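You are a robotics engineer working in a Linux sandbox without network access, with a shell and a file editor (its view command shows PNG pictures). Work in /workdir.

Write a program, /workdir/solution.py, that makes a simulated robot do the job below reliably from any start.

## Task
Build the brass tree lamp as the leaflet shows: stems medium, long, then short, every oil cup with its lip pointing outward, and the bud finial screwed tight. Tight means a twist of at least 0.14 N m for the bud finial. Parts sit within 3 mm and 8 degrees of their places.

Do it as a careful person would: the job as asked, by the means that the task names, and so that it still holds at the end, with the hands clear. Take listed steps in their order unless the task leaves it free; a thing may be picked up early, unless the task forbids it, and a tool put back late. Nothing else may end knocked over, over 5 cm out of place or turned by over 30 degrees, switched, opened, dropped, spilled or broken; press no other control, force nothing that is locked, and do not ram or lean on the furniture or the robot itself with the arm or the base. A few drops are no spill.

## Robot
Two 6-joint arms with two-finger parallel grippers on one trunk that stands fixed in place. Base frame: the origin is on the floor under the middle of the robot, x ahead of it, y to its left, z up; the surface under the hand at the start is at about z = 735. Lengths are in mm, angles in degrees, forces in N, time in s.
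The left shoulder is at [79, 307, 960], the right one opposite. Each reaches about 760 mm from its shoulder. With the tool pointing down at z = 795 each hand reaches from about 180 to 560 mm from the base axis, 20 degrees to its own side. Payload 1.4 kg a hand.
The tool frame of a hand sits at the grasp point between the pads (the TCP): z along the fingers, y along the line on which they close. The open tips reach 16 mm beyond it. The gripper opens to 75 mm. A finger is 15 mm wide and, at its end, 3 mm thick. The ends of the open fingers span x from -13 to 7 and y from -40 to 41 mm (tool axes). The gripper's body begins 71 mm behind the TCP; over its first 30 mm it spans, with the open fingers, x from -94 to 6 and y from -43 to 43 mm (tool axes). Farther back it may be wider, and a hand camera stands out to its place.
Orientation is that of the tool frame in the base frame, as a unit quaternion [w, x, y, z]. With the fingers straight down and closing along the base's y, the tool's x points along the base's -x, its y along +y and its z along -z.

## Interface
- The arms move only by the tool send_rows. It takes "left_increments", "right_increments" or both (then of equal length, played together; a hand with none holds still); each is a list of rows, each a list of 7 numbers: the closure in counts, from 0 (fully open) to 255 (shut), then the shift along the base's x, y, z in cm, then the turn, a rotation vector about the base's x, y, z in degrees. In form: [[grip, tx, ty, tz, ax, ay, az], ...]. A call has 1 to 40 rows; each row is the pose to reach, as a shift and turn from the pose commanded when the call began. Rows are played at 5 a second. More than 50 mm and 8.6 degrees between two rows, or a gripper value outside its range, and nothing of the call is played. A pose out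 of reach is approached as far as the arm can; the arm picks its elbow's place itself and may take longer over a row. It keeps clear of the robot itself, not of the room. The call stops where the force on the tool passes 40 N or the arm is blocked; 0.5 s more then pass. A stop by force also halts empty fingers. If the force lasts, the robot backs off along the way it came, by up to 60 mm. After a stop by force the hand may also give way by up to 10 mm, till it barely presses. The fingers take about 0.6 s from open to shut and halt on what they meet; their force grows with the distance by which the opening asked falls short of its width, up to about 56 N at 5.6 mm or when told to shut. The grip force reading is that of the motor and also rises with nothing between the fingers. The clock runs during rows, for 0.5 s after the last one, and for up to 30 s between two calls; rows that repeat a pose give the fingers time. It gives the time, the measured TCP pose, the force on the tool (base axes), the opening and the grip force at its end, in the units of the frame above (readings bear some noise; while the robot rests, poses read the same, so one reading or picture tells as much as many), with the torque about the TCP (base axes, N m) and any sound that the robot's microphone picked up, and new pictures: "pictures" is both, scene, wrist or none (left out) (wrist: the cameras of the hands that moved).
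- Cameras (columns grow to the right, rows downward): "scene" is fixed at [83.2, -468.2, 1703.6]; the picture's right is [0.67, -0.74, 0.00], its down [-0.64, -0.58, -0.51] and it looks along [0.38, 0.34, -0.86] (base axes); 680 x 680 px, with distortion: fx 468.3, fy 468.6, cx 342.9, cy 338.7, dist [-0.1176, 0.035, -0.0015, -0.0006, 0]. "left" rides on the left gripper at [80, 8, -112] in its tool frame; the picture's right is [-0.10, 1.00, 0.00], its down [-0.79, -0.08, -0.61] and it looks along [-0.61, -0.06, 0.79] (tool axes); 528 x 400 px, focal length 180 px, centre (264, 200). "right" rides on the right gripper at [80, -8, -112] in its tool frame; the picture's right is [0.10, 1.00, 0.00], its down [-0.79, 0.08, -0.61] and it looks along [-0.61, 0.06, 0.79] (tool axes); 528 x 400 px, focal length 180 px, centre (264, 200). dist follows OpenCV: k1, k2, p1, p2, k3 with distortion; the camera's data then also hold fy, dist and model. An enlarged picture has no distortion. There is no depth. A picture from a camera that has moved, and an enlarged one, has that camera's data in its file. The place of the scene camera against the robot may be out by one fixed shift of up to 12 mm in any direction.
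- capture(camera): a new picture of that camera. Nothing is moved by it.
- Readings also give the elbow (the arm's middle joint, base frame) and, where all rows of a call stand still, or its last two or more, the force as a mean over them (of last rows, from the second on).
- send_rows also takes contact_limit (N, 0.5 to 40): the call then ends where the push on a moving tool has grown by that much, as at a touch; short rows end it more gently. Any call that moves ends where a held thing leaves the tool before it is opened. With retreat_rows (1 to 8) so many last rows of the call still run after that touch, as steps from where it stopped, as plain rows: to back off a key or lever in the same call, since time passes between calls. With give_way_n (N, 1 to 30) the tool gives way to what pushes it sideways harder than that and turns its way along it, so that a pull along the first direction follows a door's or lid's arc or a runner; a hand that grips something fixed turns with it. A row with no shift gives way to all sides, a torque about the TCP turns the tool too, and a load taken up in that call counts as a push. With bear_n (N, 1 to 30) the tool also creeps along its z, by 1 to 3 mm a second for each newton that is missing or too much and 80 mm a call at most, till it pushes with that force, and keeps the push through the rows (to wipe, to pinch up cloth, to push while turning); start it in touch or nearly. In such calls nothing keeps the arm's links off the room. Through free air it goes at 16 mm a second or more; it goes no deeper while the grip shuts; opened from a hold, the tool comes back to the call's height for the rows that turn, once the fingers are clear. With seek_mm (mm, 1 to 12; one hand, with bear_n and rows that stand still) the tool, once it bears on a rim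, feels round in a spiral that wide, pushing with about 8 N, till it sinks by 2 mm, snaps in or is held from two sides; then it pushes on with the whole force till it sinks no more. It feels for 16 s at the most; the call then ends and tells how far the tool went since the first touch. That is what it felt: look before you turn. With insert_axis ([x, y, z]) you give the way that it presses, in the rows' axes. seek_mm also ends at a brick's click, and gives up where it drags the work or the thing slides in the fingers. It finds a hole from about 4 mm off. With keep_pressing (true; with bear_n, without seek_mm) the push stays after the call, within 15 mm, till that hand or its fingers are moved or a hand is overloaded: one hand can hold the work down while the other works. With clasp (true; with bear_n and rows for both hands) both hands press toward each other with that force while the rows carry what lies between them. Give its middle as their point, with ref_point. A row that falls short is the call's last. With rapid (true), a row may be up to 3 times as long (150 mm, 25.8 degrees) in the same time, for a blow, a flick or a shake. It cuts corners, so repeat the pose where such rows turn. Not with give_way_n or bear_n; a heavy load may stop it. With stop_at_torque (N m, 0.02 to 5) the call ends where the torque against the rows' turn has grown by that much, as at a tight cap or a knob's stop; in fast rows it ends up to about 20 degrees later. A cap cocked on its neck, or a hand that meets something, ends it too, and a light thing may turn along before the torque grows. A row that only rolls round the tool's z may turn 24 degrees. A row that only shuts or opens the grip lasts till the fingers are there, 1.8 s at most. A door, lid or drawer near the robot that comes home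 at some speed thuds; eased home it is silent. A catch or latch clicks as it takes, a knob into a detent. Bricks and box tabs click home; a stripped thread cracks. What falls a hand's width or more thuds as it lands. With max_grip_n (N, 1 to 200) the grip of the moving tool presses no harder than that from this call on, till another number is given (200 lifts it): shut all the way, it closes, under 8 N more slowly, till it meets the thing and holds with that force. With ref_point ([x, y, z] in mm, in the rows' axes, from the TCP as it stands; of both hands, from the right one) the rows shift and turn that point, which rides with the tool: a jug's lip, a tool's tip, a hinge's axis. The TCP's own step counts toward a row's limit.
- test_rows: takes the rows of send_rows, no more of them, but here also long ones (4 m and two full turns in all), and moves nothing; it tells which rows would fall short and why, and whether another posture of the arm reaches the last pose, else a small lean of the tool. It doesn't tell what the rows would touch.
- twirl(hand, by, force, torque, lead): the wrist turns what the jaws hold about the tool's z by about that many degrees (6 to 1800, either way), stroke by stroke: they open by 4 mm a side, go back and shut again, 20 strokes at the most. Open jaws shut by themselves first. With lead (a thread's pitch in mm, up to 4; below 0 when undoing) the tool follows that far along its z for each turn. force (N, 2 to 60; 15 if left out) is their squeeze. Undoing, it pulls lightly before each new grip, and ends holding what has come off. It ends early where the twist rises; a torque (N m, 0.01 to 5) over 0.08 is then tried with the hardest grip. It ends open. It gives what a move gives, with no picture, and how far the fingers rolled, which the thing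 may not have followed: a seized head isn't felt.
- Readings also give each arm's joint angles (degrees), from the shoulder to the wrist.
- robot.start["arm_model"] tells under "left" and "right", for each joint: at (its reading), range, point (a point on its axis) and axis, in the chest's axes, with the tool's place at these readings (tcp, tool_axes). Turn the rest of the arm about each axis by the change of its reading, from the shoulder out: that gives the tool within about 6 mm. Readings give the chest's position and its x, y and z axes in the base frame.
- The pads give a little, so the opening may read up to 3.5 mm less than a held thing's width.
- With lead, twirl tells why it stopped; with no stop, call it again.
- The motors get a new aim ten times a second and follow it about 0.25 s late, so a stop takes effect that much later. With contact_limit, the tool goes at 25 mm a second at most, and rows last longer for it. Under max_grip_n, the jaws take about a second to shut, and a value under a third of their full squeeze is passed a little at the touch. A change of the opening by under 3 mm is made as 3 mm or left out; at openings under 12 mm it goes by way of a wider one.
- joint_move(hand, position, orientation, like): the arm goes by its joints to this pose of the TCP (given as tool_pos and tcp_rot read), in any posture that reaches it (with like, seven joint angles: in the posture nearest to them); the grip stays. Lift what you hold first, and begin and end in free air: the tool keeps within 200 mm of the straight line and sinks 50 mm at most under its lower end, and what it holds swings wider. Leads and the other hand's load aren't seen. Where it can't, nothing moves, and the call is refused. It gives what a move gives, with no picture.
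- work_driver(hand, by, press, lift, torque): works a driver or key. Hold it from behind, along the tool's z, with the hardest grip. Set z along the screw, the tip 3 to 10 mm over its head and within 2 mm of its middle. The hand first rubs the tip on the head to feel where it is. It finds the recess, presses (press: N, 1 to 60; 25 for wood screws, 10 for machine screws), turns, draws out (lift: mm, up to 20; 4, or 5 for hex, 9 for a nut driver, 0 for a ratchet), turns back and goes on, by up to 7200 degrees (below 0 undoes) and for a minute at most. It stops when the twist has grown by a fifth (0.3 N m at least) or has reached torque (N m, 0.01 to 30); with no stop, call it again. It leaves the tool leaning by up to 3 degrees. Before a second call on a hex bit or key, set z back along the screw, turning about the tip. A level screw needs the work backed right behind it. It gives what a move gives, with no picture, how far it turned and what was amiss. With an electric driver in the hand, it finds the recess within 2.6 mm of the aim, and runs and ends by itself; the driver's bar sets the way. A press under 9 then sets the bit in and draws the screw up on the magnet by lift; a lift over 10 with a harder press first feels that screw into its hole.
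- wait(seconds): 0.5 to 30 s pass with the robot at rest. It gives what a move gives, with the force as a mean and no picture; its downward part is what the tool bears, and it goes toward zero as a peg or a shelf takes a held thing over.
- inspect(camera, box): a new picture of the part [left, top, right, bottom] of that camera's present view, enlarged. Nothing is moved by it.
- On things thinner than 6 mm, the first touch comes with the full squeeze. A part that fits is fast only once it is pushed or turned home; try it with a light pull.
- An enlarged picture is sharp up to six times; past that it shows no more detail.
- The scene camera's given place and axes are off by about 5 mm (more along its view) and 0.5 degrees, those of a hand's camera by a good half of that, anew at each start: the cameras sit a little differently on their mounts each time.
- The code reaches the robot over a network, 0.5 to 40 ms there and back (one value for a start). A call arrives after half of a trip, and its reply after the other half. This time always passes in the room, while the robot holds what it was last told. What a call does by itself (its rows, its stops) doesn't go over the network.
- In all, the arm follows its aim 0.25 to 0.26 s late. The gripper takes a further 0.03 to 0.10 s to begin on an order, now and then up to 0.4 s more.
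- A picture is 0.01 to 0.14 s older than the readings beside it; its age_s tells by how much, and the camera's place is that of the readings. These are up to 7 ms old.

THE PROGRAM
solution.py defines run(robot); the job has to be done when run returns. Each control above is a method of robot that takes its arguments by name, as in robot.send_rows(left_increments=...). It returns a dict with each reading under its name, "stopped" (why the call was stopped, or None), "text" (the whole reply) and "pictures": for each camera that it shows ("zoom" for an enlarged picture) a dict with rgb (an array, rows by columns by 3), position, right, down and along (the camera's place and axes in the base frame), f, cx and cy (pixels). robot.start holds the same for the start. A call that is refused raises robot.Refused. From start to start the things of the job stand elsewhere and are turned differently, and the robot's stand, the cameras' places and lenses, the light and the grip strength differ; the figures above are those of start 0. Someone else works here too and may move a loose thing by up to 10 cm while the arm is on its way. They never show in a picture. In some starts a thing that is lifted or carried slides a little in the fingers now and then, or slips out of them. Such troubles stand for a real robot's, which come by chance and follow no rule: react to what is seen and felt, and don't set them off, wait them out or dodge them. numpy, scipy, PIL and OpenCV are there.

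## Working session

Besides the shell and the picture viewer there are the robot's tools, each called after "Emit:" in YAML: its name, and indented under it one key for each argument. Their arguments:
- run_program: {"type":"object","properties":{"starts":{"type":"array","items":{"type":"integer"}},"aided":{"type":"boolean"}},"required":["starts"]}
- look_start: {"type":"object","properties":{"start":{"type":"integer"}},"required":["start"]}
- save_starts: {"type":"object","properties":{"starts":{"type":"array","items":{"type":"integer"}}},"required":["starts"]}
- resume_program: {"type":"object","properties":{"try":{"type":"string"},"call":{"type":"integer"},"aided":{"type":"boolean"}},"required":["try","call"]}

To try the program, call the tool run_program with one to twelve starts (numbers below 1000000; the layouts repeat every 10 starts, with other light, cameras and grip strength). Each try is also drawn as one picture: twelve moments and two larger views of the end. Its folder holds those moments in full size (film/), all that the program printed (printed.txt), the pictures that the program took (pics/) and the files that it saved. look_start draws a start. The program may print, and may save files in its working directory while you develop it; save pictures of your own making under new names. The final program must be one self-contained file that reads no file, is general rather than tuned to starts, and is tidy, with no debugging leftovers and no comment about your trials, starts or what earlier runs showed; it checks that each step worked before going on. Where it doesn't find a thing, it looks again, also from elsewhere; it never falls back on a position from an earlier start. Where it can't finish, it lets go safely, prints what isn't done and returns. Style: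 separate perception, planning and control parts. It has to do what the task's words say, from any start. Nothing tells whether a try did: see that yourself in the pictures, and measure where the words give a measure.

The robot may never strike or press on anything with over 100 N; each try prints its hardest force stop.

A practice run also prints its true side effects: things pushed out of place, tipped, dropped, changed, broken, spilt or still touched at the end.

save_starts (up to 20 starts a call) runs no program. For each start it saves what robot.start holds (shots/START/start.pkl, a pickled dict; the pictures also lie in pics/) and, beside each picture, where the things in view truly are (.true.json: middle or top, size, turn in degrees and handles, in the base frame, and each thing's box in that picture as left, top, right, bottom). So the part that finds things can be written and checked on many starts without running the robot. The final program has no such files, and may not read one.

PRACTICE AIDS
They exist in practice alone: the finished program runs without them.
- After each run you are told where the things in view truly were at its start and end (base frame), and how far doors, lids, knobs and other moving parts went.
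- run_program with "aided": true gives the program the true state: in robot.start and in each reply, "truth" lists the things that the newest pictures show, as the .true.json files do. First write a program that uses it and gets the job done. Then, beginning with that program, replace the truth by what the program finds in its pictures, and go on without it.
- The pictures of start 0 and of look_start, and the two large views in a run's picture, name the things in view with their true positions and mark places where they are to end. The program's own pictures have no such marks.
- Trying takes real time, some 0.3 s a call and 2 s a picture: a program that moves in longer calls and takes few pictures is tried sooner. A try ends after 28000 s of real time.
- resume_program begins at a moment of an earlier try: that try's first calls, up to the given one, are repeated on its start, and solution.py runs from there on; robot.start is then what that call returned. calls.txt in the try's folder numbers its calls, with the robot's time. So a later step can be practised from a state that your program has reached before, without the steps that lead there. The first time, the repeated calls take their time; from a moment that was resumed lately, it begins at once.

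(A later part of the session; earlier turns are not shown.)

```bash
cd /workdir && sed -n 1510,1975p solution.py
```

```text
            heapq.heappush(queue, (longer + np.abs(nodes[i] - goal).max(), longer, route + [i]))
    return None


# ======================================================================================
# Control: one arm with its gripper and camera
# ======================================================================================

ROWS_PER_SECOND = 5
WRIST_STIFFNESS = 0.14  # N m for each degree by which the hand trails its aim


class Setback(Exception):
    """A step did not work out; the job looks again and goes on from what it finds."""


def camera_pose(shot):
    axes = np.array([shot["right"], shot["down"], shot["along"]]).T
    return make_pose(Rotation.from_matrix(axes).as_matrix(), shot["position"])


class Arm:
    """Plays paths of joints as rows, works the gripper and takes pictures."""

    def __init__(self, robot, side):
        self.robot, self.side, self.reply = robot, side, robot.start
        self.commanded = self.read_pose
        self.read_mount = invert(self.commanded) @ camera_pose(robot.start["pictures"][side])
        shoulder = np.r_[robot.start["arm_model"][side]["point"][0][:2], robot.start["chest position"][2]]
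        self.model = ArmModel(shoulder, self.read_mount)
        self.closure, self.squeeze = 0.0, 200.0
        self.held = self.in_hand = self.taken_from = None

    def reading(self, name):
        return np.asarray(self.reply[f"{self.side}_{name}"], float)

    @property
    def read_pose(self):
        return make_pose(Rotation.from_quat(np.roll(self.reading("tcp_rot"), -1)).as_matrix(), self.reading("tool_pos"))

    @property
    def joints(self):
        return self.model.read_joints(self.read_pose)

    @property
    def aim(self):
        return self.model.read_joints(self.commanded)

    @property
    def tool(self):
        return self.model.tool(self.joints)

    @property
    def opening(self):
        return float(self.reading("gripper_width"))

    @property
    def load(self):
        """The held part, where it is thought to be."""
        return Body.of(self.held, self.tool @ self.in_hand)

    def shells(self, joints):
        shells = self.model.shells(joints, self.opening)
        return shells + [(shells[0][0] @ self.in_hand, self.held.shell)] if self.held else shells

    @property
    def lag(self):
        """The twist from the aim to the tool. The joints are soft, so it tells of loads and touches."""
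        return twist_between(self.commanded, self.read_pose)

    @property
    def twist(self):
        """The torque against a clockwise turn: the mean of the rough measures that motors and soft wrist give."""
        return (self.reading("moment")[2] + WRIST_STIFFNESS * self.lag[2]) / 2

    def play(self, rows_of_joints, **options):
        """Sends one row for each posture; gives why the robot stopped early, or None."""
        poses = self.model.read_pose(np.asarray(rows_of_joints))
        for first in range(0, len(poses), 40):
            batch = poses[first:first + 40]
            twists = twist_between(self.commanded, batch)
            rows = np.c_[np.full(len(twists), self.closure), twists[:, 3:] / 10, twists[:, :3]]
            try:
                self.reply = self.robot.send_rows(**{f"{self.side}_increments": rows.tolist()}, pictures="none",
                                                  max_grip_n=self.squeeze, **options)
            except self.robot.Refused as refusal:
                raise Setback(f"the robot refused a move: {refusal}") from refusal
            stopped = self.reply["stopped"] or ("out of reach" if "out of reach" in self.reply["text"] else None)
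            self.commanded = self.read_pose if stopped else batch[-1]
            if self.held and (self.opening < 10 or "left the tool" in (stopped or "")):
                kind, self.held = self.held, None
                raise Setback(f"the {kind.name} slipped out of the fingers")
            if stopped:
                return stopped
        return None

    def trust_reading(self):
        """In free air, empty and with no joint at its end, a lag means that the arm aims elsewhere than reckoned."""
        size = max(norm(self.lag[3:]) / 2.8, norm(self.lag[:3]) / 0.9)
        if not self.held and size > 1 and self.model.leeway(self.aim) > 8:
            self.commanded = nudge(self.commanded, min(0.8, 1.6 / size) * self.lag)

    def follow(self, path, speed=170.0, **options):
        """Moves along a path of joints at that speed (mm/s), easing in and out."""
        dense = np.vstack([np.linspace(a, b, int(np.abs(a - b).max()) + 2) for a, b in zip(path, path[1:])])
        poses = self.model.read_pose(dense)
        steps = twist_between(poses[:-1], poses[1:])
        turns = np.maximum(norm(steps[:, :3]), np.abs(np.diff(dense, axis=0)).max(1) * 0.8)
        effort = np.r_[0, np.cumsum(np.maximum(norm(steps[:, 3:]) * ROWS_PER_SECOND / speed, turns / 7.8) + 1e-9)]
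        count = int(effort[-1]) + 2
        pace = np.minimum(np.minimum(np.arange(count) + 0.5, np.arange(count)[::-1] + 0.5), 1.0)
        marks = np.cumsum(pace) / pace.sum() * effort[-1]
        return self.play(np.stack([np.interp(marks, effort, column) for column in dense.T], 1), **options)

    def _move_through(self, path, speed, **options):
        if self.model.leeway(path).min() < min(self.model.leeway(path[0]), 0) - 0.5:
            raise Setback("a pose is out of reach")
        return self.follow(path, speed, **options)

    def aim_at(self, tool, speed, **options):
        """Moves the aim of the tool to a pose in a straight line."""
        return self._move_through(straight_path(self.model, self.model.tool(self.aim), tool), speed, **options)

    def slide(self, tool, speed=90.0, **options):
        """Moves the tool to a pose in a straight line; the arm's droop under a load is made up for."""
        droop = twist_between(self.model.tool(self.aim), self.tool) if self.held else np.zeros(6)
        return self.aim_at(nudge(tool, -droop), speed, **options)

    def shift_aim(self, twist, speed):
        return self.aim_at(nudge(self.model.tool(self.aim), twist), speed)

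    def push(self, way, speed):
        """Moves the aim along a way; gives how far the tool came along it."""
        start = self.tool
        self.shift_aim(np.r_[0, 0, 0, way], speed)
        return (self.tool - start)[:3, 3] @ way / norm(way)

    def swing(self, point, angle, sink=0.0, **options):
        """Turns the aim about the upright line through the point, and lowers it on the way."""
        shares = np.linspace(0, 1, int(abs(angle) / 3) + 2)
        tools = shift(0.0, 0.0, -sink * shares) @ turn_about(point, angle * shares) @ self.model.tool(self.aim)
        return self._move_through(self.model.joints_for(tools), 90.0, **options)

    def relax(self):
        """Hands the load over to what it rests on, so that the hand will not spring up when it opens."""
        self.aim_at(self.tool, 25.0)
        if norm(self.lag[3:]) > 2:
            self.aim_at(self.tool, 25.0)

    def set_opening(self, opening):
        """The fingers go to this opening during the next move."""
        self.closure = float(np.clip(255 * (1 - opening / MAX_OPENING), 0, 255))

    def open(self, opening):
        self.set_opening(opening)
        self.held = None
        self.play([self.aim] * 2)

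    def shut(self, squeeze):
        self.closure, self.squeeze = 255.0, squeeze
        self.play([self.aim] * 3)

    def shoot(self, window=None):
        """A picture of the whole view or of a window in it, as (rgb, focal length, centre, joints)."""
        if window is None:
            shot = self.robot.capture(camera=self.side)["pictures"][self.side]
        else:
            shot = self.robot.inspect(camera=self.side, box=[int(edge) for edge in window])["pictures"]["zoom"]
        joints = self.model.read_joints(camera_pose(shot) @ invert(self.read_mount))
        return np.asarray(shot["rgb"]), shot["f"], (shot["cx"] - 0.5, shot["cy"] - 0.5), joints


# ======================================================================================
# The job: looking, handling and building
# ======================================================================================

VIEW_SIZE, VIEW_FOCAL = np.array([528, 400]), 180.0
CARRY_SQUEEZE = 25.0
SCREW_SQUEEZE = 45.0
SCREW_OPENING = 44.0
SEATING_TORQUE = 0.15
AIMED_TWIST, LEAST_TWIST = 0.30, 0.21
MOST_STROKES = 40
MOST_TRIES = 20
TRAVEL_FLOOR = 800.0
ROOMY_WAYS = [(45.0, 0), (30.0, 0)]
TIGHT_WAYS = [(30.0, 40), (20.0, 40), (12.0, 60)]
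PARTS_BOARD_LOOKS = [(-30, -90, -15), (-30, 70, 20), (-120, 0, 0)]
WORK_BOARD_LOOKS = [(-70, 60, -10), (-50, -130, 20), (70, -150, -15), (100, -20, -25), (90, 110, 20)]
HOVER_GAP = 10.0
BOARDS_APART = 560.0
POSTURE_SPREAD = (0.6, 0.6, 0.6, 4, 4, 4)
IN_HAND_SPREAD = (3, 3, 3, 1.5, 1.5, 1.5)


class Workshop:
    """Both arms and the scene: moves the arms through free air and keeps the scene up to date."""

    def __init__(self, robot):
        self.arms = self.builder, self.helper = Arm(robot, "right"), Arm(robot, "left")
        self.scene = Scene()
        self.last_seen = np.array([480.0, 0.0, BOARD_Z])
        self.false_alarms = []

    def other(self, arm):
        return self.helper if arm is self.builder else self.builder

    @property
    def loads(self):
        return [arm.load for arm in self.arms if arm.held]

    def brass(self, *but):
        """All the brass that is known, but for these bodies."""
        return [body for body in self.scene.lamp + self.scene.loose if body not in but]

    def missing(self):
        """The kinds of the parts whose places are not known."""
        kinds = list(KIT)
        for body in self.scene.fitted + self.scene.loose + self.loads:
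            kinds.remove(body.kind)
        return kinds

    def lose(self, part):
        """Notes that a loose part has to be looked for again."""
        self.scene.loose.remove(part)
        self.last_seen = part.middle

    def other_clusters(self, arm):
        other = self.other(arm)
        return [clustered(np.vstack([apply(pose, shell.points) for pose, shell in other.shells(other.joints)]), 60.0)]

    def follow_free_way(self, arm, goal, attempts):
        """Takes the arm to a posture, if one of the attempts (room, scatter) finds a way; tells whether one did."""
        for room, scatter in attempts:
            obstacles = self.scene.obstacles(floor=TRAVEL_FLOOR - room / 2, others=self.other_clusters(arm))
            path = plan_travel(arm.model, obstacles, arm.aim, goal, arm.shells, room, scatter)
            if path is not None:
                stopped = arm.follow(path)
                if stopped:
                    raise Setback(f"the {arm.side} arm stopped on its way: {stopped}")
                arm.trust_reading()
                return True
        return False

    def reaches(self, arm, goal, beside_other=False):
        """The same, with the other arm making way if it has to, unless the arm is to work beside it."""
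        if arm.model.leeway(goal) < 0:
            return False
        room = Obstacles([], self.other_clusters(arm)[0]).clearance(arm.shells(goal[None]), 60.0)[0]
        if room < 60 and not beside_other:
            self.park(self.other(arm))
        if self.follow_free_way(arm, goal, ROOMY_WAYS):
            return True
        if not beside_other:
            self.park(self.other(arm))
        return self.follow_free_way(arm, goal, TIGHT_WAYS)

    def travel(self, arm, tool):
        if not self.reaches(arm, arm.model.joints_for(tool)):
            raise Setback(f"no free way for the {arm.side} arm")

    def park(self, arm):
        goal = np.array([15.0 if arm is self.helper else -25.0, -15, 95, 65, 0, 0])
        if np.abs(arm.aim - goal).max() > 3:
            self.follow_free_way(arm, goal, ROOMY_WAYS + TIGHT_WAYS)

    def withdraw(self, arm):
        """Backs the open hand off what it has let go."""
        arm.slide(shift(clear_way(arm.model, self.scene.obstacles(), arm.tool, arm.opening)) @ arm.tool)

    def view(self, arm, target, azimuth, pitch, distance, roll=None, beside_other=False):
        """Brings the arm's camera to bear on the target; tells whether it could."""
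        others = self.other_clusters(arm) if beside_other else []
        toward = (arm.model.shoulder - self.other(arm).model.shoulder)[:3, 3] / 20
        obstacles = self.scene.obstacles(floor=TRAVEL_FLOOR + 15, others=others + [other + toward for other in others])
        goal = plan_view(arm.model, obstacles, arm.aim, target, azimuth, pitch, distance, roll)
        return goal is not None and self.reaches(arm, goal, beside_other)

    def picture(self, arm, points=None, spread=FIXED):
        """A picture that frames the points, or of the whole view."""
        window = None
        if points is not None:
            local = apply(invert(arm.model.camera(arm.joints)), points)
            pixels = (VIEW_SIZE / 2 + VIEW_FOCAL * local[:, :2] / np.maximum(local[:, 2:], 20)).clip(0, VIEW_SIZE)
            size = np.round(VIEW_SIZE * np.clip(((np.ptp(pixels, axis=0) + 24) / VIEW_SIZE).max(), 0.25, 0.6))
            corner = np.round((pixels.max(0) + pixels.min(0) - size) / 2).clip(0, VIEW_SIZE - size)
            window = np.r_[corner, corner + size]
        rgb, focal, centre, joints = arm.shoot(window)
        other = self.other(arm)
        hand = [item for item in hand_shells(arm.model.tool(joints), arm.opening) if item[1] is not CAMERA]
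        return Picture(rgb, focal, centre, Body([], arm.model.camera(joints), spread),
                       hand, other.model.shells(other.joints, other.opening), self.scene.ledges, joints)

    def find_mount(self, arm):
        """Measures where the camera sits against the fingers."""
        best = 0.0
        for y, azimuth in ((-40, 0), (-100, -30), (40, 30)):
            tool = shift(300, arm.model.shoulder[1, 3] + y, 900) @ tool_attitude(azimuth, -12.0)
            self.travel(arm, tool)
            rgb, focal, centre, _ = arm.shoot((172, 140, 356, 280))
            picture = Picture(rgb, focal, centre, Body([], arm.read_mount, (0.2, 0.2, 0.2, 3, 3, 3)))
            match = find_mount(picture, arm.opening)
            if match > best:
                best, arm.model.mount = match, picture.eye.pose
            if best > 0.8:
                break

    def learn_posture(self, arm, board=None):
        """Measures where the arm's camera truly is, against the boards and the foot, and refines its model.

        board: one that is to be searched for first, because the model may still be far out. Gives the picture.
        """
        picture = self.picture(arm, spread=(2.5, 2.5, 2.5, 15, 15, 15) if board else POSTURE_SPREAD)
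        if board:
            found = find_board(picture, 2 * board.pieces[0].max(0)[:2], board.pose[1, 3])
            if found is None:
                return picture
            picture.eye.pose = board.pose @ invert(found) @ picture.eye.pose
        scene = self.scene
        marks = scene.boards + [Body.of(FOOT, foot.pose, (0, 0, 0, 1.5, 1.5, 0)) for foot in scene.lamp[:1]]
        reaches = (10, 8, 6, 4, 3, 2, 2) if board else (4, 3, 2, 2)
        fit([picture], marks, reaches, scene.fitted + scene.loose + self.loads)
        match = max(mark.match for mark in marks)
        picture.doubtful = 0 < match < 0.5
        if match > 0.55:
            arm.model.learn(picture.joints, picture.eye.pose, picture.eye.covariance)
        if scene.foot and arm is self.builder and marks[0].match > 0.6:
            self.follow_foot(picture, marks[-1])
        return picture

    def follow_foot(self, picture, seen):
        """The foot is loose: moves the lamp toward where the foot is seen, and seeks it if it is not in its place."""
        scene = self.scene
        if seen.match > 0.6:
            scene.move_lamp((seen.pose - scene.foot.pose)[:3, 3] / 2)
        elif picture.clear_view(scene.foot, scene.fitted + self.loads) > 0.5:
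            seen, _ = seek_foot(picture.loosened(0.0), scene.foot.pose, 110, scene.fitted)
            if seen.match > 0.7:
                scene.move_lamp((seen.pose - scene.foot.pose)[:3, 3])

    def mind_strays(self, picture):
        """Notes brass that no known part accounts for, so that the arms keep off it till it is examined."""
        scene = self.scene
        unseen = picture.mask([scene.leaflet]) | picture.screened()
        unseen |= cv2.dilate(picture.mask(self.brass() + self.loads), np.ones((15, 15), np.uint8))
        for blob in brass_blobs(picture, unseen, [], scene.zone):
            noted = [stray.mean(0) for stray in scene.strays] + self.false_alarms
            steep = angle_between(picture.eye.pose[:3, 3] - blob.spot, UP) < 62
            new = all(norm((blob.spot - spot)[:2]) > 35 for spot in noted)
            if steep and new and blob.area > 600 and blob.scale > 0.55:
                points = np.vstack([picture.on_plane(blob.pixels, BOARD_Z + height) for height in (5, 15, 25)])
                scene.strays.append(thinned(points, 6.0))

    def examine_strays(self):
        while self.scene.strays:
            spot = self.scene.strays[-1].mean(0)
            if not self.examine(spot, 150):
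                self.false_alarms.append(spot)
            self.scene.strays.pop()

    def measure_board(self, size, near_y, aim_y, eye_spread):
        """Finds a board for the first time, against the one that is known already, if any."""
        for azimuth, pitch in ((0, 25), (20, 25), (-20, 25), (0, 40)):
            if self.view(self.builder, np.array([480.0, aim_y, BOARD_Z]), azimuth, pitch, 430, 0):
                picture = self.picture(self.builder, spread=eye_spread)
                found = find_board(picture, size, near_y)
                if found is not None:
                    boards = [board_body(size, found, (0, 0, 4, 20, 20, 0))] + self.scene.boards
                    fit([picture], boards, (12, 10, 8, 6, 4, 3, 2, 2), self.scene.lamp)
                    if min(board.match for board in boards) > 0.5:
                        return board_body(size, boards[0].pose)
        raise Setback("a board is not to be seen")

    def calibrate(self, arm, board):
        """Looks at the board from several sides, to learn how far the arm's readings are out."""
        for azimuth, pitch, distance, roll in ((0, 25, 430, 0), (-30, 35, 420, 45), (-25, 50, 380, -30),
                                               (0, 55, 400, 0), (30, 50, 380, 30), (35, 30, 420, -45)):
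            if self.view(arm, board.pose[:3, 3], azimuth, pitch, distance, roll):
                self.learn_posture(arm, board)
        if len(arm.model.sightings) < 4:
            raise Setback(f"the {arm.side} camera does not see its board well")

    def find_foot(self):
        """Finds the lamp foot on the work board, or finds it again."""
        scene, arm = self.scene, self.builder
        start = scene.foot.pose if scene.foot else scene.work_board.pose @ shift(0, 50, 0)
        for azimuth in (0, -30, 30):
            if self.view(arm, start[:3, 3], azimuth, 40, 400):
                foot, clutter = seek_foot(self.picture(arm), start, 110, scene.fitted)
                fit([self.picture(arm, foot.points)], [foot], (8, 5, 3, 3), clutter)
                if foot.match > 0.55:
                    scene.foot = scene.foot or Body.of(FOOT, foot.pose)
                    scene.move_lamp((foot.pose - scene.foot.pose)[:3, 3])
                    return
        raise Setback("the lamp foot is not to be seen")

    def get_bearings(self):
        scene, builder, helper = self.scene, self.builder, self.helper
        scene.work_board = scene.parts_board = scene.foot = None
        self.find_mount(builder)
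        self.find_mount(helper)
        y = builder.model.shoulder[1, 3]
        scene.work_board = self.measure_board(WORK_BOARD, y, y, (2, 2, 0.5, 5, 5, 12))
        self.calibrate(builder, scene.work_board)
        self.find_foot()
        self.park(helper)
        y = scene.work_board.pose[1, 3]
        scene.parts_board = self.measure_board(PARTS_BOARD, y + BOARDS_APART, y + BOARDS_APART / 2, POSTURE_SPREAD)
        self.calibrate(helper, scene.parts_board)

    def identify(self, *picture_sets):
        """Looks for the parts that are missing, in sets of pictures that show different places."""
        scene, wanted, findings = self.scene, self.missing(), []
        if not wanted:
            return []
        for pictures in picture_sets:
            known = self.brass() + self.loads + [bodies[0] for bodies in findings]
            findings += find_parts(pictures, wanted, known, [scene.leaflet], scene.support, scene.zone)
        found = assign_kinds(findings, wanted)
        scene.loose += found
        return found

    def arm_for(self, point):
        return self.helper if point[1] > self.scene.parts_board.pose[1, 3] - 230 else self.builder

    def glance(self, point, azimuth, pitch, distance, radius):
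        """A picture, if one can be had, of what lies within the radius round a point."""
        arm = self.arm_for(point)
        if not self.view(arm, point, bearing(point - arm.model.shoulder[:3, 3]) + azimuth, pitch, distance):
            return []
        return [] if self.learn_posture(arm).doubtful else [self.picture(arm, ring(radius, 0, 12) + point)]

    def survey(self):
        """Looks over both boards and round them, and takes stock afresh."""
        scene, picture_sets = self.scene, []
        for board, looks in ((scene.parts_board, PARTS_BOARD_LOOKS), (scene.work_board, WORK_BOARD_LOOKS)):
            picture_sets.append([])
            for x, y, azimuth in looks:
                picture_sets[-1] += self.glance((board.pose @ shift(x, y, 0))[:3, 3], azimuth, 22, 340, 150)
        scene.loose = []
        self.identify(*picture_sets)

    def examine(self, point, radius):
        """Looks afresh, from two sides, at what lies round a point; gives the parts that it newly finds."""
        sides = CHANCE.uniform(-15, 15) + np.array([-35, 35])
        pictures = [picture for azimuth in sides for picture in self.glance(point, azimuth, 28, 170 + radius, radius)]
        self.forget_absent(pictures)
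        return self.identify(pictures)

    def confirm(self, part):
        """Looks closely at a part that was found from afar."""
        self.scene.loose.remove(part)
        self.examine(part.middle, part.kind.radius + 20)
        if part.kind in self.missing() and all(norm(part.middle - other.middle) > 22 for other in self.scene.loose):
            self.scene.loose.append(part)

    def forget_absent(self, pictures):
        """Drops the loose parts that the pictures show not to be in their places."""
        for part in list(self.scene.loose):
            others = self.brass(part) + self.loads
            views = [picture for picture in pictures if picture.clear_view(part, others) > 0.7]
            if views and max(measured(view, part, 8, resting_spread(part.pose), others).match for view in views) < 0.45:
                self.scene.loose.remove(part)

    def search(self, kind):
        """Looks where a part was last seen, then farther and farther off, till none of that kind is missing."""
```

```bash
cd /workdir && sed -n 1975,2290p solution.py
```

```text
        """Looks where a part was last seen, then farther and farther off, till none of that kind is missing."""
        near = np.r_[self.last_seen[:2], BOARD_Z]
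        spots = apply(self.scene.work_board.pose, box((-130, 90), np.arange(-260, 700, 170), [0]))
        for spot in [near] + sorted(spots, key=lambda spot: norm(spot - near)):
            if kind in self.missing():
                for part in self.examine(spot, 150):
                    if part in self.scene.loose:
                        self.confirm(part)


class Handling:
    """Takes loose parts and sets them down."""

    def __init__(self, shop):
        self.shop, self.scene = shop, shop.scene

    def sees(self, arm, part, radius, least_match=0.55):
        """Measures a loose part from where the arm is; tells whether it lies within the radius.

        One view tells little of its tilt, so that stays nearly as it was.
        """
        picture = self.shop.picture(arm, np.vstack([part.points + way for way in ring(radius, 0, 4)]))
        spread = resting_spread(part.pose, 1.5, 1.2 if part.kind is CUP else 3.0)
        seen = measured(picture, self.scene.settled(part), radius, spread, self.shop.brass(part), 180 * (radius > 8))
        if seen.match > least_match:
            part.pose = seen.pose
        return seen.match > least_match

    def look_in_hand(self, arm):
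        """Measures how the held part sits in the fingers."""
        load = arm.load
        picture = self.shop.picture(arm, np.vstack([load.points, load.points - 8 * UP]))
        load.pose = picture.eye.pose @ invert(arm.model.mount) @ arm.in_hand
        seen = measured(picture, load, 10, IN_HAND_SPREAD, self.shop.brass(), 15 * (load.kind is CUP))
        in_hand = arm.model.mount @ invert(picture.eye.pose) @ seen.pose
        if seen.match > 0.45:
            arm.in_hand = in_hand

    def above_ground(self, tool, opening):
        """The tool pose, lifted a little if its fingertips would graze the table or a board."""
        tips = np.vstack([apply(tool @ finger, np.vstack(FINGER_SECTIONS[:2])) for finger in finger_poses(opening)])
        return shift(0, 0, np.clip(max(self.scene.support(tip) + 2 - tip[2] for tip in tips), 0, 4)) @ tool

    def take(self, move):
        """Takes a loose part and lifts it."""
        arm, part, shop = move.arm, move.part, self.shop
        kind, height = part.kind, hover_height(part.pose)
        shop.last_seen = part.middle
        arm.set_opening(move.opening)
        shop.travel(arm, raised(part.pose @ move.grasp, height))
        overview = shop.learn_posture(arm)
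        if not self.sees(arm, part, 15):
            shop.lose(part)
            raise Setback(f"the {kind.name} is not where it was")
        shop.mind_strays(overview)
        obstacles, pose = self.scene.obstacles(part), self.scene.settled(part).pose
        if best_placing(arm.model, obstacles, pose[None], invert(move.grasp), move.opening, [height]) is None:
            raise Setback(f"the {kind.name} needs another grasp")
        above = shift(0, 0, kind.radius + 8 if not kind.reach else 35)
        arm.slide(above @ part.pose @ move.grasp)
        if not self.sees(arm, part, 5, least_match=0.4):
            shop.lose(part)
            raise Setback(f"the {kind.name} is not under the hand")
        tool = self.above_ground(part.pose @ move.grasp, move.opening)
        arm.slide(above @ tool)
        if arm.slide(tool, speed=40, contact_limit=14) and norm(arm.tool[:3, 3] - tool[:3, 3]) > 5:
            raise Setback(f"the fingers met something on the way to the {kind.name}")
        in_hand = invert(arm.tool) @ part.pose
        arm.shut(CARRY_SQUEEZE)
        if abs(arm.opening - move.width) > 5:
            shop.lose(part)
            arm.open(move.opening)
            raise Setback(f"the fingers did not close on the {kind.name}")
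        self.scene.loose.remove(part)
        off_centre = apply(in_hand @ move.grasp, GRIP_POINT[None])[0, 1]
        arm.held, arm.in_hand, arm.taken_from = kind, shift(0, -off_centre, 0) @ in_hand, part.pose
        arm.slide(raised(arm.tool, height))
        self.look_in_hand(arm)

    def set_down(self, arm, poses, falls=False):
        """Stands or lays the held part at the handiest of the poses; gives it, if it is then seen to rest so."""
        kind, opening, shop = arm.held, min(arm.opening + 16, MAX_OPENING), self.shop
        pose = best_placing(arm.model, self.scene.obstacles(), poses, arm.in_hand, opening)
        if pose is None:
            raise Setback(f"no way to set the {kind.name} down")
        shop.travel(arm, raised(pose @ invert(arm.in_hand), HOVER_Z))
        shop.mind_strays(shop.learn_posture(arm))
        if any(cdist(stray, apply(pose, kind.points)).min() < 5 for stray in self.scene.strays) or \
                best_placing(arm.model, self.scene.obstacles(), pose[None], arm.in_hand, opening) is None:
            raise Setback(f"the spot for the {kind.name} is not free")
        for height in (45, 14):
            tool = shift(0, 0, height) @ pose @ invert(arm.in_hand)
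            if arm.slide(tool) or norm((arm.tool - tool)[:3, 3]) > 6:
                raise Setback(f"something is in the way of the {kind.name}")
        self.look_in_hand(arm)
        pose = nearest_equal(kind, pose, arm.load.pose)
        arm.slide(shift(0, 0, 8) @ pose @ invert(arm.in_hand), speed=40)
        arm.slide(shift(0, 0, -1) @ pose @ invert(arm.in_hand), speed=20)
        arm.relax()
        part = Body.of(kind, pose)
        arm.open(opening)
        arm.slide(raised(arm.tool, HOVER_Z))
        self.scene.loose.append(part)
        if falls or not self.sees(arm, part, 12, least_match=0.5):
            shop.lose(part)
            shop.search(kind)
            return None
        return part

    def put_down(self, arm):
        """Gets rid of the held part at any free spot: upright, or as it lay before, or else as level as may be."""
        kind, obstacles, anyhow = arm.held, self.scene.obstacles(), LEVEL_GRIPS @ arm.in_hand
        spots = list(itertools.islice(free_spots(self.scene, obstacles, kind, [arm], 25), 4))
        steady = (np.eye(4), turn("y", 180.0 * kind.reversible), arm.taken_from)
        options = [(turn("z", AROUND) @ attitude, False) for attitude in steady]
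        options += [(anyhow[tilt_of(anyhow) < most], True) for most in (10, 20, 40, 181)]
        for attitudes, falls in options:
            if spots and len(attitudes):
                poses = np.concatenate([resting_at(kind, attitudes, spot + 2 * falls * UP) for spot in spots])
                if best_placing(arm.model, obstacles, poses, arm.in_hand, arm.opening + 16) is not None:
                    return self.set_down(arm, poses, falls)
        return self.set_down(arm, arm.taken_from[None])

    def fetch(self, parts, goal_costs, early=False):
        """Brings the handiest of the parts toward the builder's hand, by way of stops; tells whether it is there.

        early: the part is only to be brought to a stop.
        """
        name, shop = parts[0].kind.name, self.shop
        for _ in range(4):
            moves = [plan_move(self.scene, part, goal_costs, shop.builder, shop.helper, early) for part in parts]
            move = min(filter(None, moves), key=lambda move: move.cost, default=None)
            if move is None:
                for part in parts:
                    shop.lose(part)
                raise Setback(f"no way to take the {name}")
            self.scene.failed_grasps.append(move.part.pose @ move.grasp)
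            self.take(move)
            self.scene.failed_grasps.pop()
            if move.stop is None:
                return True
            parts = [self.set_down(move.arm, move.part.kind.equals(move.stop), move.falls)]
            if early or parts == [None]:
                return False
        raise Setback(f"the {name} does not come to stand")


class Fitting:
    """Puts the part that the builder holds in its place on the lamp, and checks it there."""

    def __init__(self, shop, handling):
        self.shop, self.scene, self.handling = shop, shop.scene, handling
        self.builder, self.helper = shop.builder, shop.helper
        self.side_view = self.shaken = False
        self.unchecked = None

    def watch(self, target):
        """Brings the helper's camera to look across the builder's line of sight."""
        sight = bearing(target - self.builder.model.camera(self.builder.joints)[:3, 3])
        across = np.clip(wrap(sight + 160, 180) - 70, -110, -30)
        self.side_view = self.shop.view(self.helper, target, across, 50, 260, beside_other=True)

    def sight(self, base, place, part=None):
        """Measures a part, or else the held one, and the base that it goes on, as the builder's camera sees them."""
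        builder, shop = self.builder, self.shop
        points = np.vstack([(part or builder.load).points, ring(30, -35, 8) + (base.pose @ place)[:3, 3]])
        pictures = [shop.picture(builder, points)]
        tool = pictures[0].eye.pose @ invert(builder.model.mount)
        seen = Body.of(base.kind, base.pose, (1.5, 1.5, 4, 3, 3, 2) if base.kind.reach else (0.4, 0.4, 3, 3, 3, 2))
        stems = [stem for stem in self.scene.fitted if base.kind is FOOT and stem.kind.reversible and stem is not part]
        for stem in stems:
            seen.pieces = seen.pieces + [apply(invert(base.pose) @ stem.pose, piece) for piece in stem.pieces]
        clutter = shop.brass(base, part, *stems)
        if part is None:
            load = Body.of(builder.held, tool @ builder.in_hand, IN_HAND_SPREAD)
        else:
            load = Body.of(part.kind, part.pose, (3, 3, 6, 3, 3, 2))
        way = shift(image_shift(pictures[0], seen, 8, clutter + [load]))
        seen.pose, load.pose = way @ seen.pose, way @ load.pose if part else load.pose
        fit(pictures, [load, seen], (12, 8, 5), clutter)
        if part and part.kind.folds:
            load.pose = load.pose @ best_turn(pictures, load, clutter + [seen])
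        if self.side_view:
            pictures.append(shop.picture(self.helper, points, (0.3, 0.3, 0.3, 5, 5, 5)))
            align_side_view(pictures[1], seen, load, pictures[0].eye, clutter)
        fit(pictures, [load, seen], (8, 6, 4, 3, 3), clutter)
        if part is None:
            builder.in_hand = invert(tool) @ load.pose
        return load, seen

    def line_up(self, base, place):
        """Steers the held part to the place by sight; gives the base as it was seen."""
        builder, kind = self.builder, self.builder.held
        for tolerance in (0, 1.0, 1.3, 1.6, 2.0, 2.5):
            load, seen = self.sight(base, place)
            if min(load.match, seen.match) < 0.35:
                raise Setback(f"the {kind.name} and its place are not to be seen")
            goal = seen.pose @ place
            if not kind.folds:
                goal = shift(goal[:3, 3] - load.pose[:3, 3]) @ aligned(load.pose, goal[:3, 2])
            error = twist_between(load.pose, goal)
            step = error * (0.6 if tolerance else 1.0)
            step[5] *= not tolerance or abs(error[5]) > 3
            tool = nudge(builder.load.pose, step) @ invert(builder.in_hand)
            builder.shift_aim(twist_between(builder.tool, tool), 15)
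            if norm(error[3:5]) < tolerance and norm(error[:3]) < 1.5 * tolerance:
                return seen
        raise Setback(f"the {kind.name} does not line up")

    def insert(self, base, place, depth, slack):
        """Lines the held part up at a place, given in the frame of the base, and lowers it by the depth.

        It may fall short of that by the slack. Gives the base as it was seen.
        """
        builder, goal = self.builder, base.pose @ place
        self.shop.travel(builder, shift(0, 0, 22) @ goal @ invert(builder.in_hand))
        self.handling.look_in_hand(builder)
        builder.slide(shift(0, 0, 6) @ goal @ invert(builder.in_hand), 40)
        self.watch(goal[:3, 3])
        for _ in range(3):
            seen = self.line_up(base, place)
            down = -seen.pose[:3, 2]
            way = depth + (seen.pose @ place - builder.load.pose)[:3, 3] @ down
            went = builder.push(down * (way + 1), 18)
            if went > way - slack:
                return seen
            builder.push(-down * (way + 1), 30)
        raise Setback(f"the {builder.held.name} does not go into its place")

    def over_rod(self, kind):
        """The heights through which the hand lowers a part down the rod."""
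        top = self.scene.foot.pose[2, 3] + ROD_HEIGHT + kind.grip_height
        return [top + 30, top - 20, top - 70]

    def start_on_rod(self, depth, slack):
        """Brings the held part by the depth over the rod's end; gives the way down the rod."""
        builder, scene, kind = self.builder, self.scene, self.builder.held
        seat = best_placing(builder.model, scene.obstacles(), kind.equals(scene.seat(kind)), builder.in_hand,
                            builder.opening + 16, self.over_rod(kind))
        if seat is None:
            raise Setback(f"the {kind.name} does not sit well in the fingers")
        if seat[2, 2] < 0:
            seat, builder.in_hand = seat @ kind.flip, builder.in_hand @ kind.flip
        place = invert(scene.foot.pose) @ seat
        place[2, 3] = ROD_HEIGHT + HOVER_GAP
        self.unchecked = scene.foot, Body.of(kind, scene.seat(kind))
        if kind is FINIAL:
            self.unchecked[1].pose = scene.foot.pose @ shift(0, 0, ROD_HEIGHT - depth)
        return -self.insert(scene.foot, place, HOVER_GAP + depth, slack).pose[:3, 2]

    def release(self):
        """Lets the held part go in its place, backs off and checks it."""
        base, part = self.unchecked
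        self.builder.relax()
        self.builder.open(self.builder.opening + 16)
        self.scene.fitted.append(part)
        self.shop.withdraw(self.builder)
        if not self.check(base, part):
            self.unchecked = base, part
            raise Setback(f"the {part.kind.name} did not stay in its place")

    def thread(self):
        """Slides the held stem or crown down the rod."""
        builder, seat = self.builder, self.scene.seat(self.builder.held)
        down = self.start_on_rod(14, 4.0)
        for short, speed in ((16, 50), (4, 18)):
            builder.push(down * max(builder.load.pose[2, 3] - seat[2, 3] - short, 1), speed)
        self.release()

    def seat_cup(self, crown, socket):
        """Lowers the held cup into the socket; if the crown has crept round, the cup brings it back."""
        builder, scene, place = self.builder, self.scene, invert(crown.pose) @ socket
        if best_placing(builder.model, scene.obstacles(), socket[None], builder.in_hand, builder.opening + 16,
                        [hover_height(socket)]) is None:
            raise Setback("the cup does not sit well in the fingers")
        self.unchecked = crown, Body.of(CUP, socket)
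        depth = SOCKET_RIM - SOCKET_FLOOR + 6
        seen = self.insert(crown, shift(0, 0, depth) @ place, depth, 2.7)
        back = wrap(bearing(scene.seat(crown.kind)[:3, 0]) - bearing(seen.pose[:3, 0]), 360 / crown.kind.folds)
        back = np.clip(back, -20, 20) if abs(back) > 3 else 0.0
        if back:
            builder.swing(seen.pose[:3, 3], back)
        scene.move_crown(crown, (turn("z", back) @ seen.pose)[:3, :3])
        self.unchecked[1].pose = crown.pose @ place
        self.release()

    def sightings(self, base, part, from_here):
        """The poses of a part on the lamp, measured against its base, from one side after the other."""
        builder, place = self.builder, invert(base.pose) @ part.pose
        outward = bearing(part.middle - builder.model.shoulder[:3, 3])
        for azimuth in [None] * from_here + [0, 45, -45]:
            if azimuth is not None:
                self.side_view = False
                if not self.shop.view(builder, part.middle, outward + azimuth, 35 if part.kind is CUP else 50, 190):
                    continue
            seen, under = self.sight(base, place, part)
            if seen.match > 0.55:
                yield base.pose @ invert(under.pose) @ seen.pose if under.match > 0.5 else seen.pose

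    def check(self, base, part, from_here=True):
        """Tells whether a fitted part sits well. One that does not counts as loose or, if unseen, as missing."""
        scene, pose = self.scene, None
        for pose in self.sightings(base, part, from_here):
            if sits_well(part, pose):
                if part.kind.reach:
                    scene.move_crown(part, pose[:3, :3])
                self.unchecked = None
                return True
        scene.fitted.remove(part)
        self.shop.last_seen, self.unchecked = part.middle, None
        if pose is not None and part.kind is CUP:
            scene.loose.append(Body.of(CUP, pose))
        return False

    def review(self):
        """After a setback at the lamp: finds the foot again, and looks whether the part has dropped into its place."""
```

```bash
cd /workdir && sed -n 2290,2570p solution.py
```

```text
        """After a setback at the lamp: finds the foot again, and looks whether the part has dropped into its place."""
        base, part = self.unchecked
        offset = invert(base.pose) @ part.pose
        self.shop.find_foot()
        part.pose = base.pose @ offset
        if part not in self.scene.fitted and part.kind in self.shop.missing():
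            self.scene.fitted.append(part)
        if part in self.scene.fitted:
            self.check(base, part, from_here=False)
        self.unchecked = None

    def review_cups(self):
        """After a part has fallen on the lamp: looks whether the cups are still in their places."""
        self.shaken = False
        for crown in list(self.scene.fitted):
            for cup in filter(None, self.scene.cups_on(crown)):
                self.check(crown, cup, from_here=False)


class Screwing:
    """Screws the finial down the rod, stroke by stroke."""

    def __init__(self, shop, fitting):
        self.shop, self.scene, self.builder, self.fitting = shop, shop.scene, shop.builder, fitting
        self.loaded_steps = 0
        self.finial = self.axis = self.midway = None

    def start(self):
        """Rests the held finial on the rod's end and gives it a first turn, so that the thread takes."""
        builder, fitting = self.builder, self.fitting
        fitting.start_on_rod(THREAD_LEAD_IN, 3.0)
        builder.relax()
        builder.push(-UP, 18)
        fitting.side_view = False
        self.shop.park(self.shop.helper)
        point, aim = builder.load.pose[:3, 3], builder.model.tool(builder.aim)
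        forward, _ = turning_range(builder.model, self.scene.obstacles(), aim, point, builder.opening + 16)
        builder.swing(point, max(forward, -45), 0.5)
        fitting.release()

    def sight(self):
        """The way from where the finial is thought to be to where it is seen, and the gap under it."""
        stem, finial = self.scene.on_rod(SHORT), self.finial
        seen, under = self.fitting.sight(stem, invert(stem.pose) @ finial.pose, finial)
        if seen.match < 0.4:
            self.fitting.unchecked = self.scene.foot, finial
            raise Setback("the finial is not to be seen on the rod")
        return (seen.pose - finial.pose)[:3, 3], seen.pose[2, 3] - under.pose[2, 3] - SHORT.height

    def approach(self, obstacles):
        """Brings the open hand round the finial, midway between the ends of a stroke."""
        builder = self.builder
        self.shop.park(self.shop.helper)
        tool = plan_screwing(builder.model, obstacles, self.finial, SCREW_OPENING)
        builder.set_opening(SCREW_OPENING + 10)
        self.shop.travel(builder, shift(clear_way(builder.model, obstacles, tool, SCREW_OPENING)) @ tool)
        builder.slide(tool, 60)
        way, _ = self.sight()
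        self.midway, self.axis = shift(way) @ tool, self.finial.pose[:3, 3] + way + FINIAL.grip_height * UP

    def let_go(self, angle):
        """Opens the hand and swings it round the finial, till it stands at that angle from midway."""
        builder = self.builder
        builder.open(SCREW_OPENING)
        builder.swing(self.axis, angle - wrap(bearing(builder.tool[:3, 1]) - bearing(self.midway[:3, 1])))
        builder.slide(turn_about(self.axis, angle) @ self.midway, 30)

    def grip(self, angle):
        self.let_go(angle)
        self.builder.shut(SCREW_SQUEEZE)
        if abs(self.builder.opening - FINIAL.grip_width) > 4:
            self.fitting.unchecked = self.scene.foot, self.finial
            raise Setback("the fingers did not close on the finial")

    @property
    def way_left(self):
        return self.finial.pose[2, 3] - self.scene.seat(FINIAL)[2, 3]

    def stroke(self, first, last, **options):
        """Turns the finial from one angle of the hand to another; tells whether a rising twist stopped that.

        The soft arm follows the rod, so the way that the hand takes tells where the rod truly is.
        """
        builder, sink = self.builder, THREAD_PITCH * (first - last) / 360
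        self.grip(first)
        start = builder.tool
        stopped = builder.swing(self.axis, last - first, sink + 0.4, **options)
        if stopped and "torque" not in stopped:
            raise Setback(f"the hand stopped in a stroke: {stopped}")
        if not stopped:
            down = shift(0, 0, -min(sink, self.way_left))
            self.finial.pose, self.midway = down @ self.finial.pose, down @ self.midway
            self.axis += min(abs(first - last) / 150, 0.7) * (pivot_of(start, builder.tool, self.axis) - self.axis)
        return bool(stopped)

    def is_down(self):
        """Whether the finial has been turned far enough to be on the stem, or is seen to be."""
        if self.way_left < 3:
            return True
        self.let_go(0)
        return self.sight()[1] < 3.5

    def pull_tight(self, first, last):
        """Turns on in small steps till the twist is well over what is asked; tells whether it came to that.

        At not much more the pads slip and the loose foot turns, so the aim comes down as the steps add up.
        """
        twists = []
        self.grip(first)
        for _ in range(int(min(first - last, 60) / 3)):
            self.builder.swing(self.axis, -3.0)
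            twists.append(self.builder.twist)
            self.loaded_steps += twists[-1] > 0.1
            aim = np.interp(self.loaded_steps, (8, 15), (AIMED_TWIST, LEAST_TWIST))
            if len(twists) > 5 and np.mean(twists[-3:]) > aim:
                return True
        return False

    def screw_down(self, obstacles):
        """Makes strokes till the finial is tight. One that binds before it is down has started askew, and is undone."""
        for number in range(MOST_STROKES):
            forward, back = turning_range(self.builder.model, obstacles, self.midway, self.axis, SCREW_OPENING)
            if back - forward < 30:
                raise Setback("there is no room to turn the finial")
            if not self.stroke(back if number or forward > -30 else 0, forward, stop_at_torque=SEATING_TORQUE):
                continue
            if not self.is_down():
                for _ in range(2):
                    self.stroke(forward, back)
            elif self.pull_tight(back, forward):
                return
        raise Setback("the finial does not come tight")

    def tighten(self):
        self.finial, self.fitting.side_view = self.scene.on_rod(FINIAL), False
        obstacles = self.scene.obstacles(self.finial)
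        self.approach(obstacles)
        try:
            self.screw_down(obstacles)
        finally:
            self.let_go(0)
            self.shop.withdraw(self.builder)


class Assembly:
    """Goes through the leaflet's steps, and picks up the thread after each setback."""

    def __init__(self, robot):
        self.shop = Workshop(robot)
        self.scene, self.builder = self.shop.scene, self.shop.builder
        self.handling = Handling(self.shop)
        self.fitting = Fitting(self.shop, self.handling)
        self.screwing = Screwing(self.shop, self.fitting)
        self.surveyed = self.tight = False

    def look_round(self):
        self.shop.get_bearings()
        self.shop.survey()
        self.surveyed = True

    def loose(self, kind):
        """The loose parts of a kind; missing ones are searched for first."""
        self.shop.search(kind)
        parts = [part for part in self.scene.loose if part.kind is kind]
        if not parts:
            raise Setback(f"no {kind.name} is to be found")
        return parts

    def rod_costs(self, kind):
        scene = self.scene
        return fitting_costs(self.builder.model, scene.obstacles(), kind, scene.seat(kind), self.fitting.over_rod(kind))

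    def clear_behind(self):
        """Brings forward the parts to which the growing lamp would bar the way."""
        for kind in STACK[2:]:
            part = self.loose(kind)[0]
            if self.shop.arm_for(part.middle) is self.builder:
                now, later = (picking_costs(self.builder.model, scene, part)[0].min()
                              for scene in (self.scene, self.scene.finished()))
                if later >= now + 2:
                    self.handling.fetch([part], self.rod_costs(kind), early=True)

    def stack(self, kind):
        if kind is LOWER_CROWN:
            self.clear_behind()
        if self.handling.fetch(self.loose(kind), self.rod_costs(kind)):
            (self.screwing.start if kind is FINIAL else self.fitting.thread)()

    def hang_cup(self, crown):
        """Fills the farthest free socket; a cup that sits badly in one is set right first."""
        scene, cups = self.scene, self.loose(CUP)
        free = [socket for socket, cup in zip(sockets_of(crown), scene.cups_on(crown)) if cup is None]
        socket = max(free, key=lambda socket: norm(socket[:3, 3] - self.builder.model.shoulder[:3, 3]))
        for stray, near in itertools.product(cups, free):
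            if norm(stray.middle - near[:3, 3]) < 40:
                socket, cups = near, [stray]
                self.fitting.unchecked = crown, Body.of(CUP, socket)
        costs = fitting_costs(self.builder.model, scene.obstacles(cups[0]), CUP, socket, [hover_height(socket)])
        if self.handling.fetch(cups, costs):
            self.fitting.seat_cup(crown, socket)

    def tighten(self):
        self.screwing.tighten()
        self.tight = True

    def steps_left(self):
        """The steps that are not done, in their order, as (description, action)."""
        if not self.surveyed:
            yield "finding the parts", self.look_round
        for kind in STACK:
            part = self.scene.on_rod(kind)
            if part is None:
                yield f"fitting the {kind.name}", functools.partial(self.stack, kind)
            for _ in range(self.scene.cups_on(part).count(None) if part else kind.folds):
                yield f"setting a cup on the {kind.name}", functools.partial(self.hang_cup, part)
        if not self.tight:
            yield "tightening the finial", self.tighten

    def free_hands(self):
        """Brings both hands, empty, into free air. A part that is on the rod already is let go there."""
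        shop, scene = self.shop, self.scene
        for arm in shop.arms:
            if arm.closure == 255 and (not arm.held or scene.round_rod(arm.load)):
                shop.last_seen = arm.tool[:3, 3]
                self.fitting.shaken |= not arm.held and scene.near_rod(shop.last_seen, 130)
                arm.open(arm.opening + 16)
            if grip_z(arm.tool) < HOVER_Z - 5 and not scene.near_rod(arm.tool[:3, 3]):
                arm.slide(raised(arm.tool, HOVER_Z))
            elif not arm.held and scene.obstacles().clearance(arm.shells(arm.joints[None]))[0] < 10:
                shop.withdraw(arm)
            if arm.held:
                self.handling.put_down(arm)

    def take_step(self, action, tries):
        """Clears up after any setback, with a fresh survey now and then, and goes on with the action."""
        if self.surveyed:
            self.free_hands()
            self.shop.examine_strays()
            if tries and tries % 4 == 0 and self.scene.on_rod(FINIAL) is None:
                self.shop.survey()
        if self.fitting.unchecked:
            self.fitting.review()
        elif self.fitting.shaken:
            self.fitting.review_cups()
        else:
            action()

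    def build(self):
        """Works till the lamp is done, or till many tries in a row bring it no farther."""
        fewest, tries = np.inf, 0
        while steps := list(self.steps_left()):
            fewest, tries = min(fewest, len(steps)), 0 if len(steps) < fewest else tries + 1
            if tries > MOST_TRIES:
                return
            description, action = steps[0]
            attempt(description, self.take_step, action, tries)

    def leave(self):
        """Lets go of whatever is held and takes both hands away from the lamp."""
        if not attempt("letting go", self.free_hands):
            attempt("letting go", self.free_hands)
        for arm in self.shop.arms:
            attempt("taking the hands away", self.shop.park, arm)


def attempt(description, action, *arguments):
    """Tells whether the action worked out. A computation that fails on an odd picture is a setback like any other."""
    try:
        action(*arguments)
    except Exception as setback:
        print(f"Setback in {description}: {setback}")
        return False
    return True


def run(robot):
    assembly = Assembly(robot)
    assembly.build()
    assembly.leave()
    undone = list(dict.fromkeys(description for description, _ in assembly.steps_left()))
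    print("Not done: " + "; ".join(undone) if undone else "The lamp is built and the finial is tight.")
```

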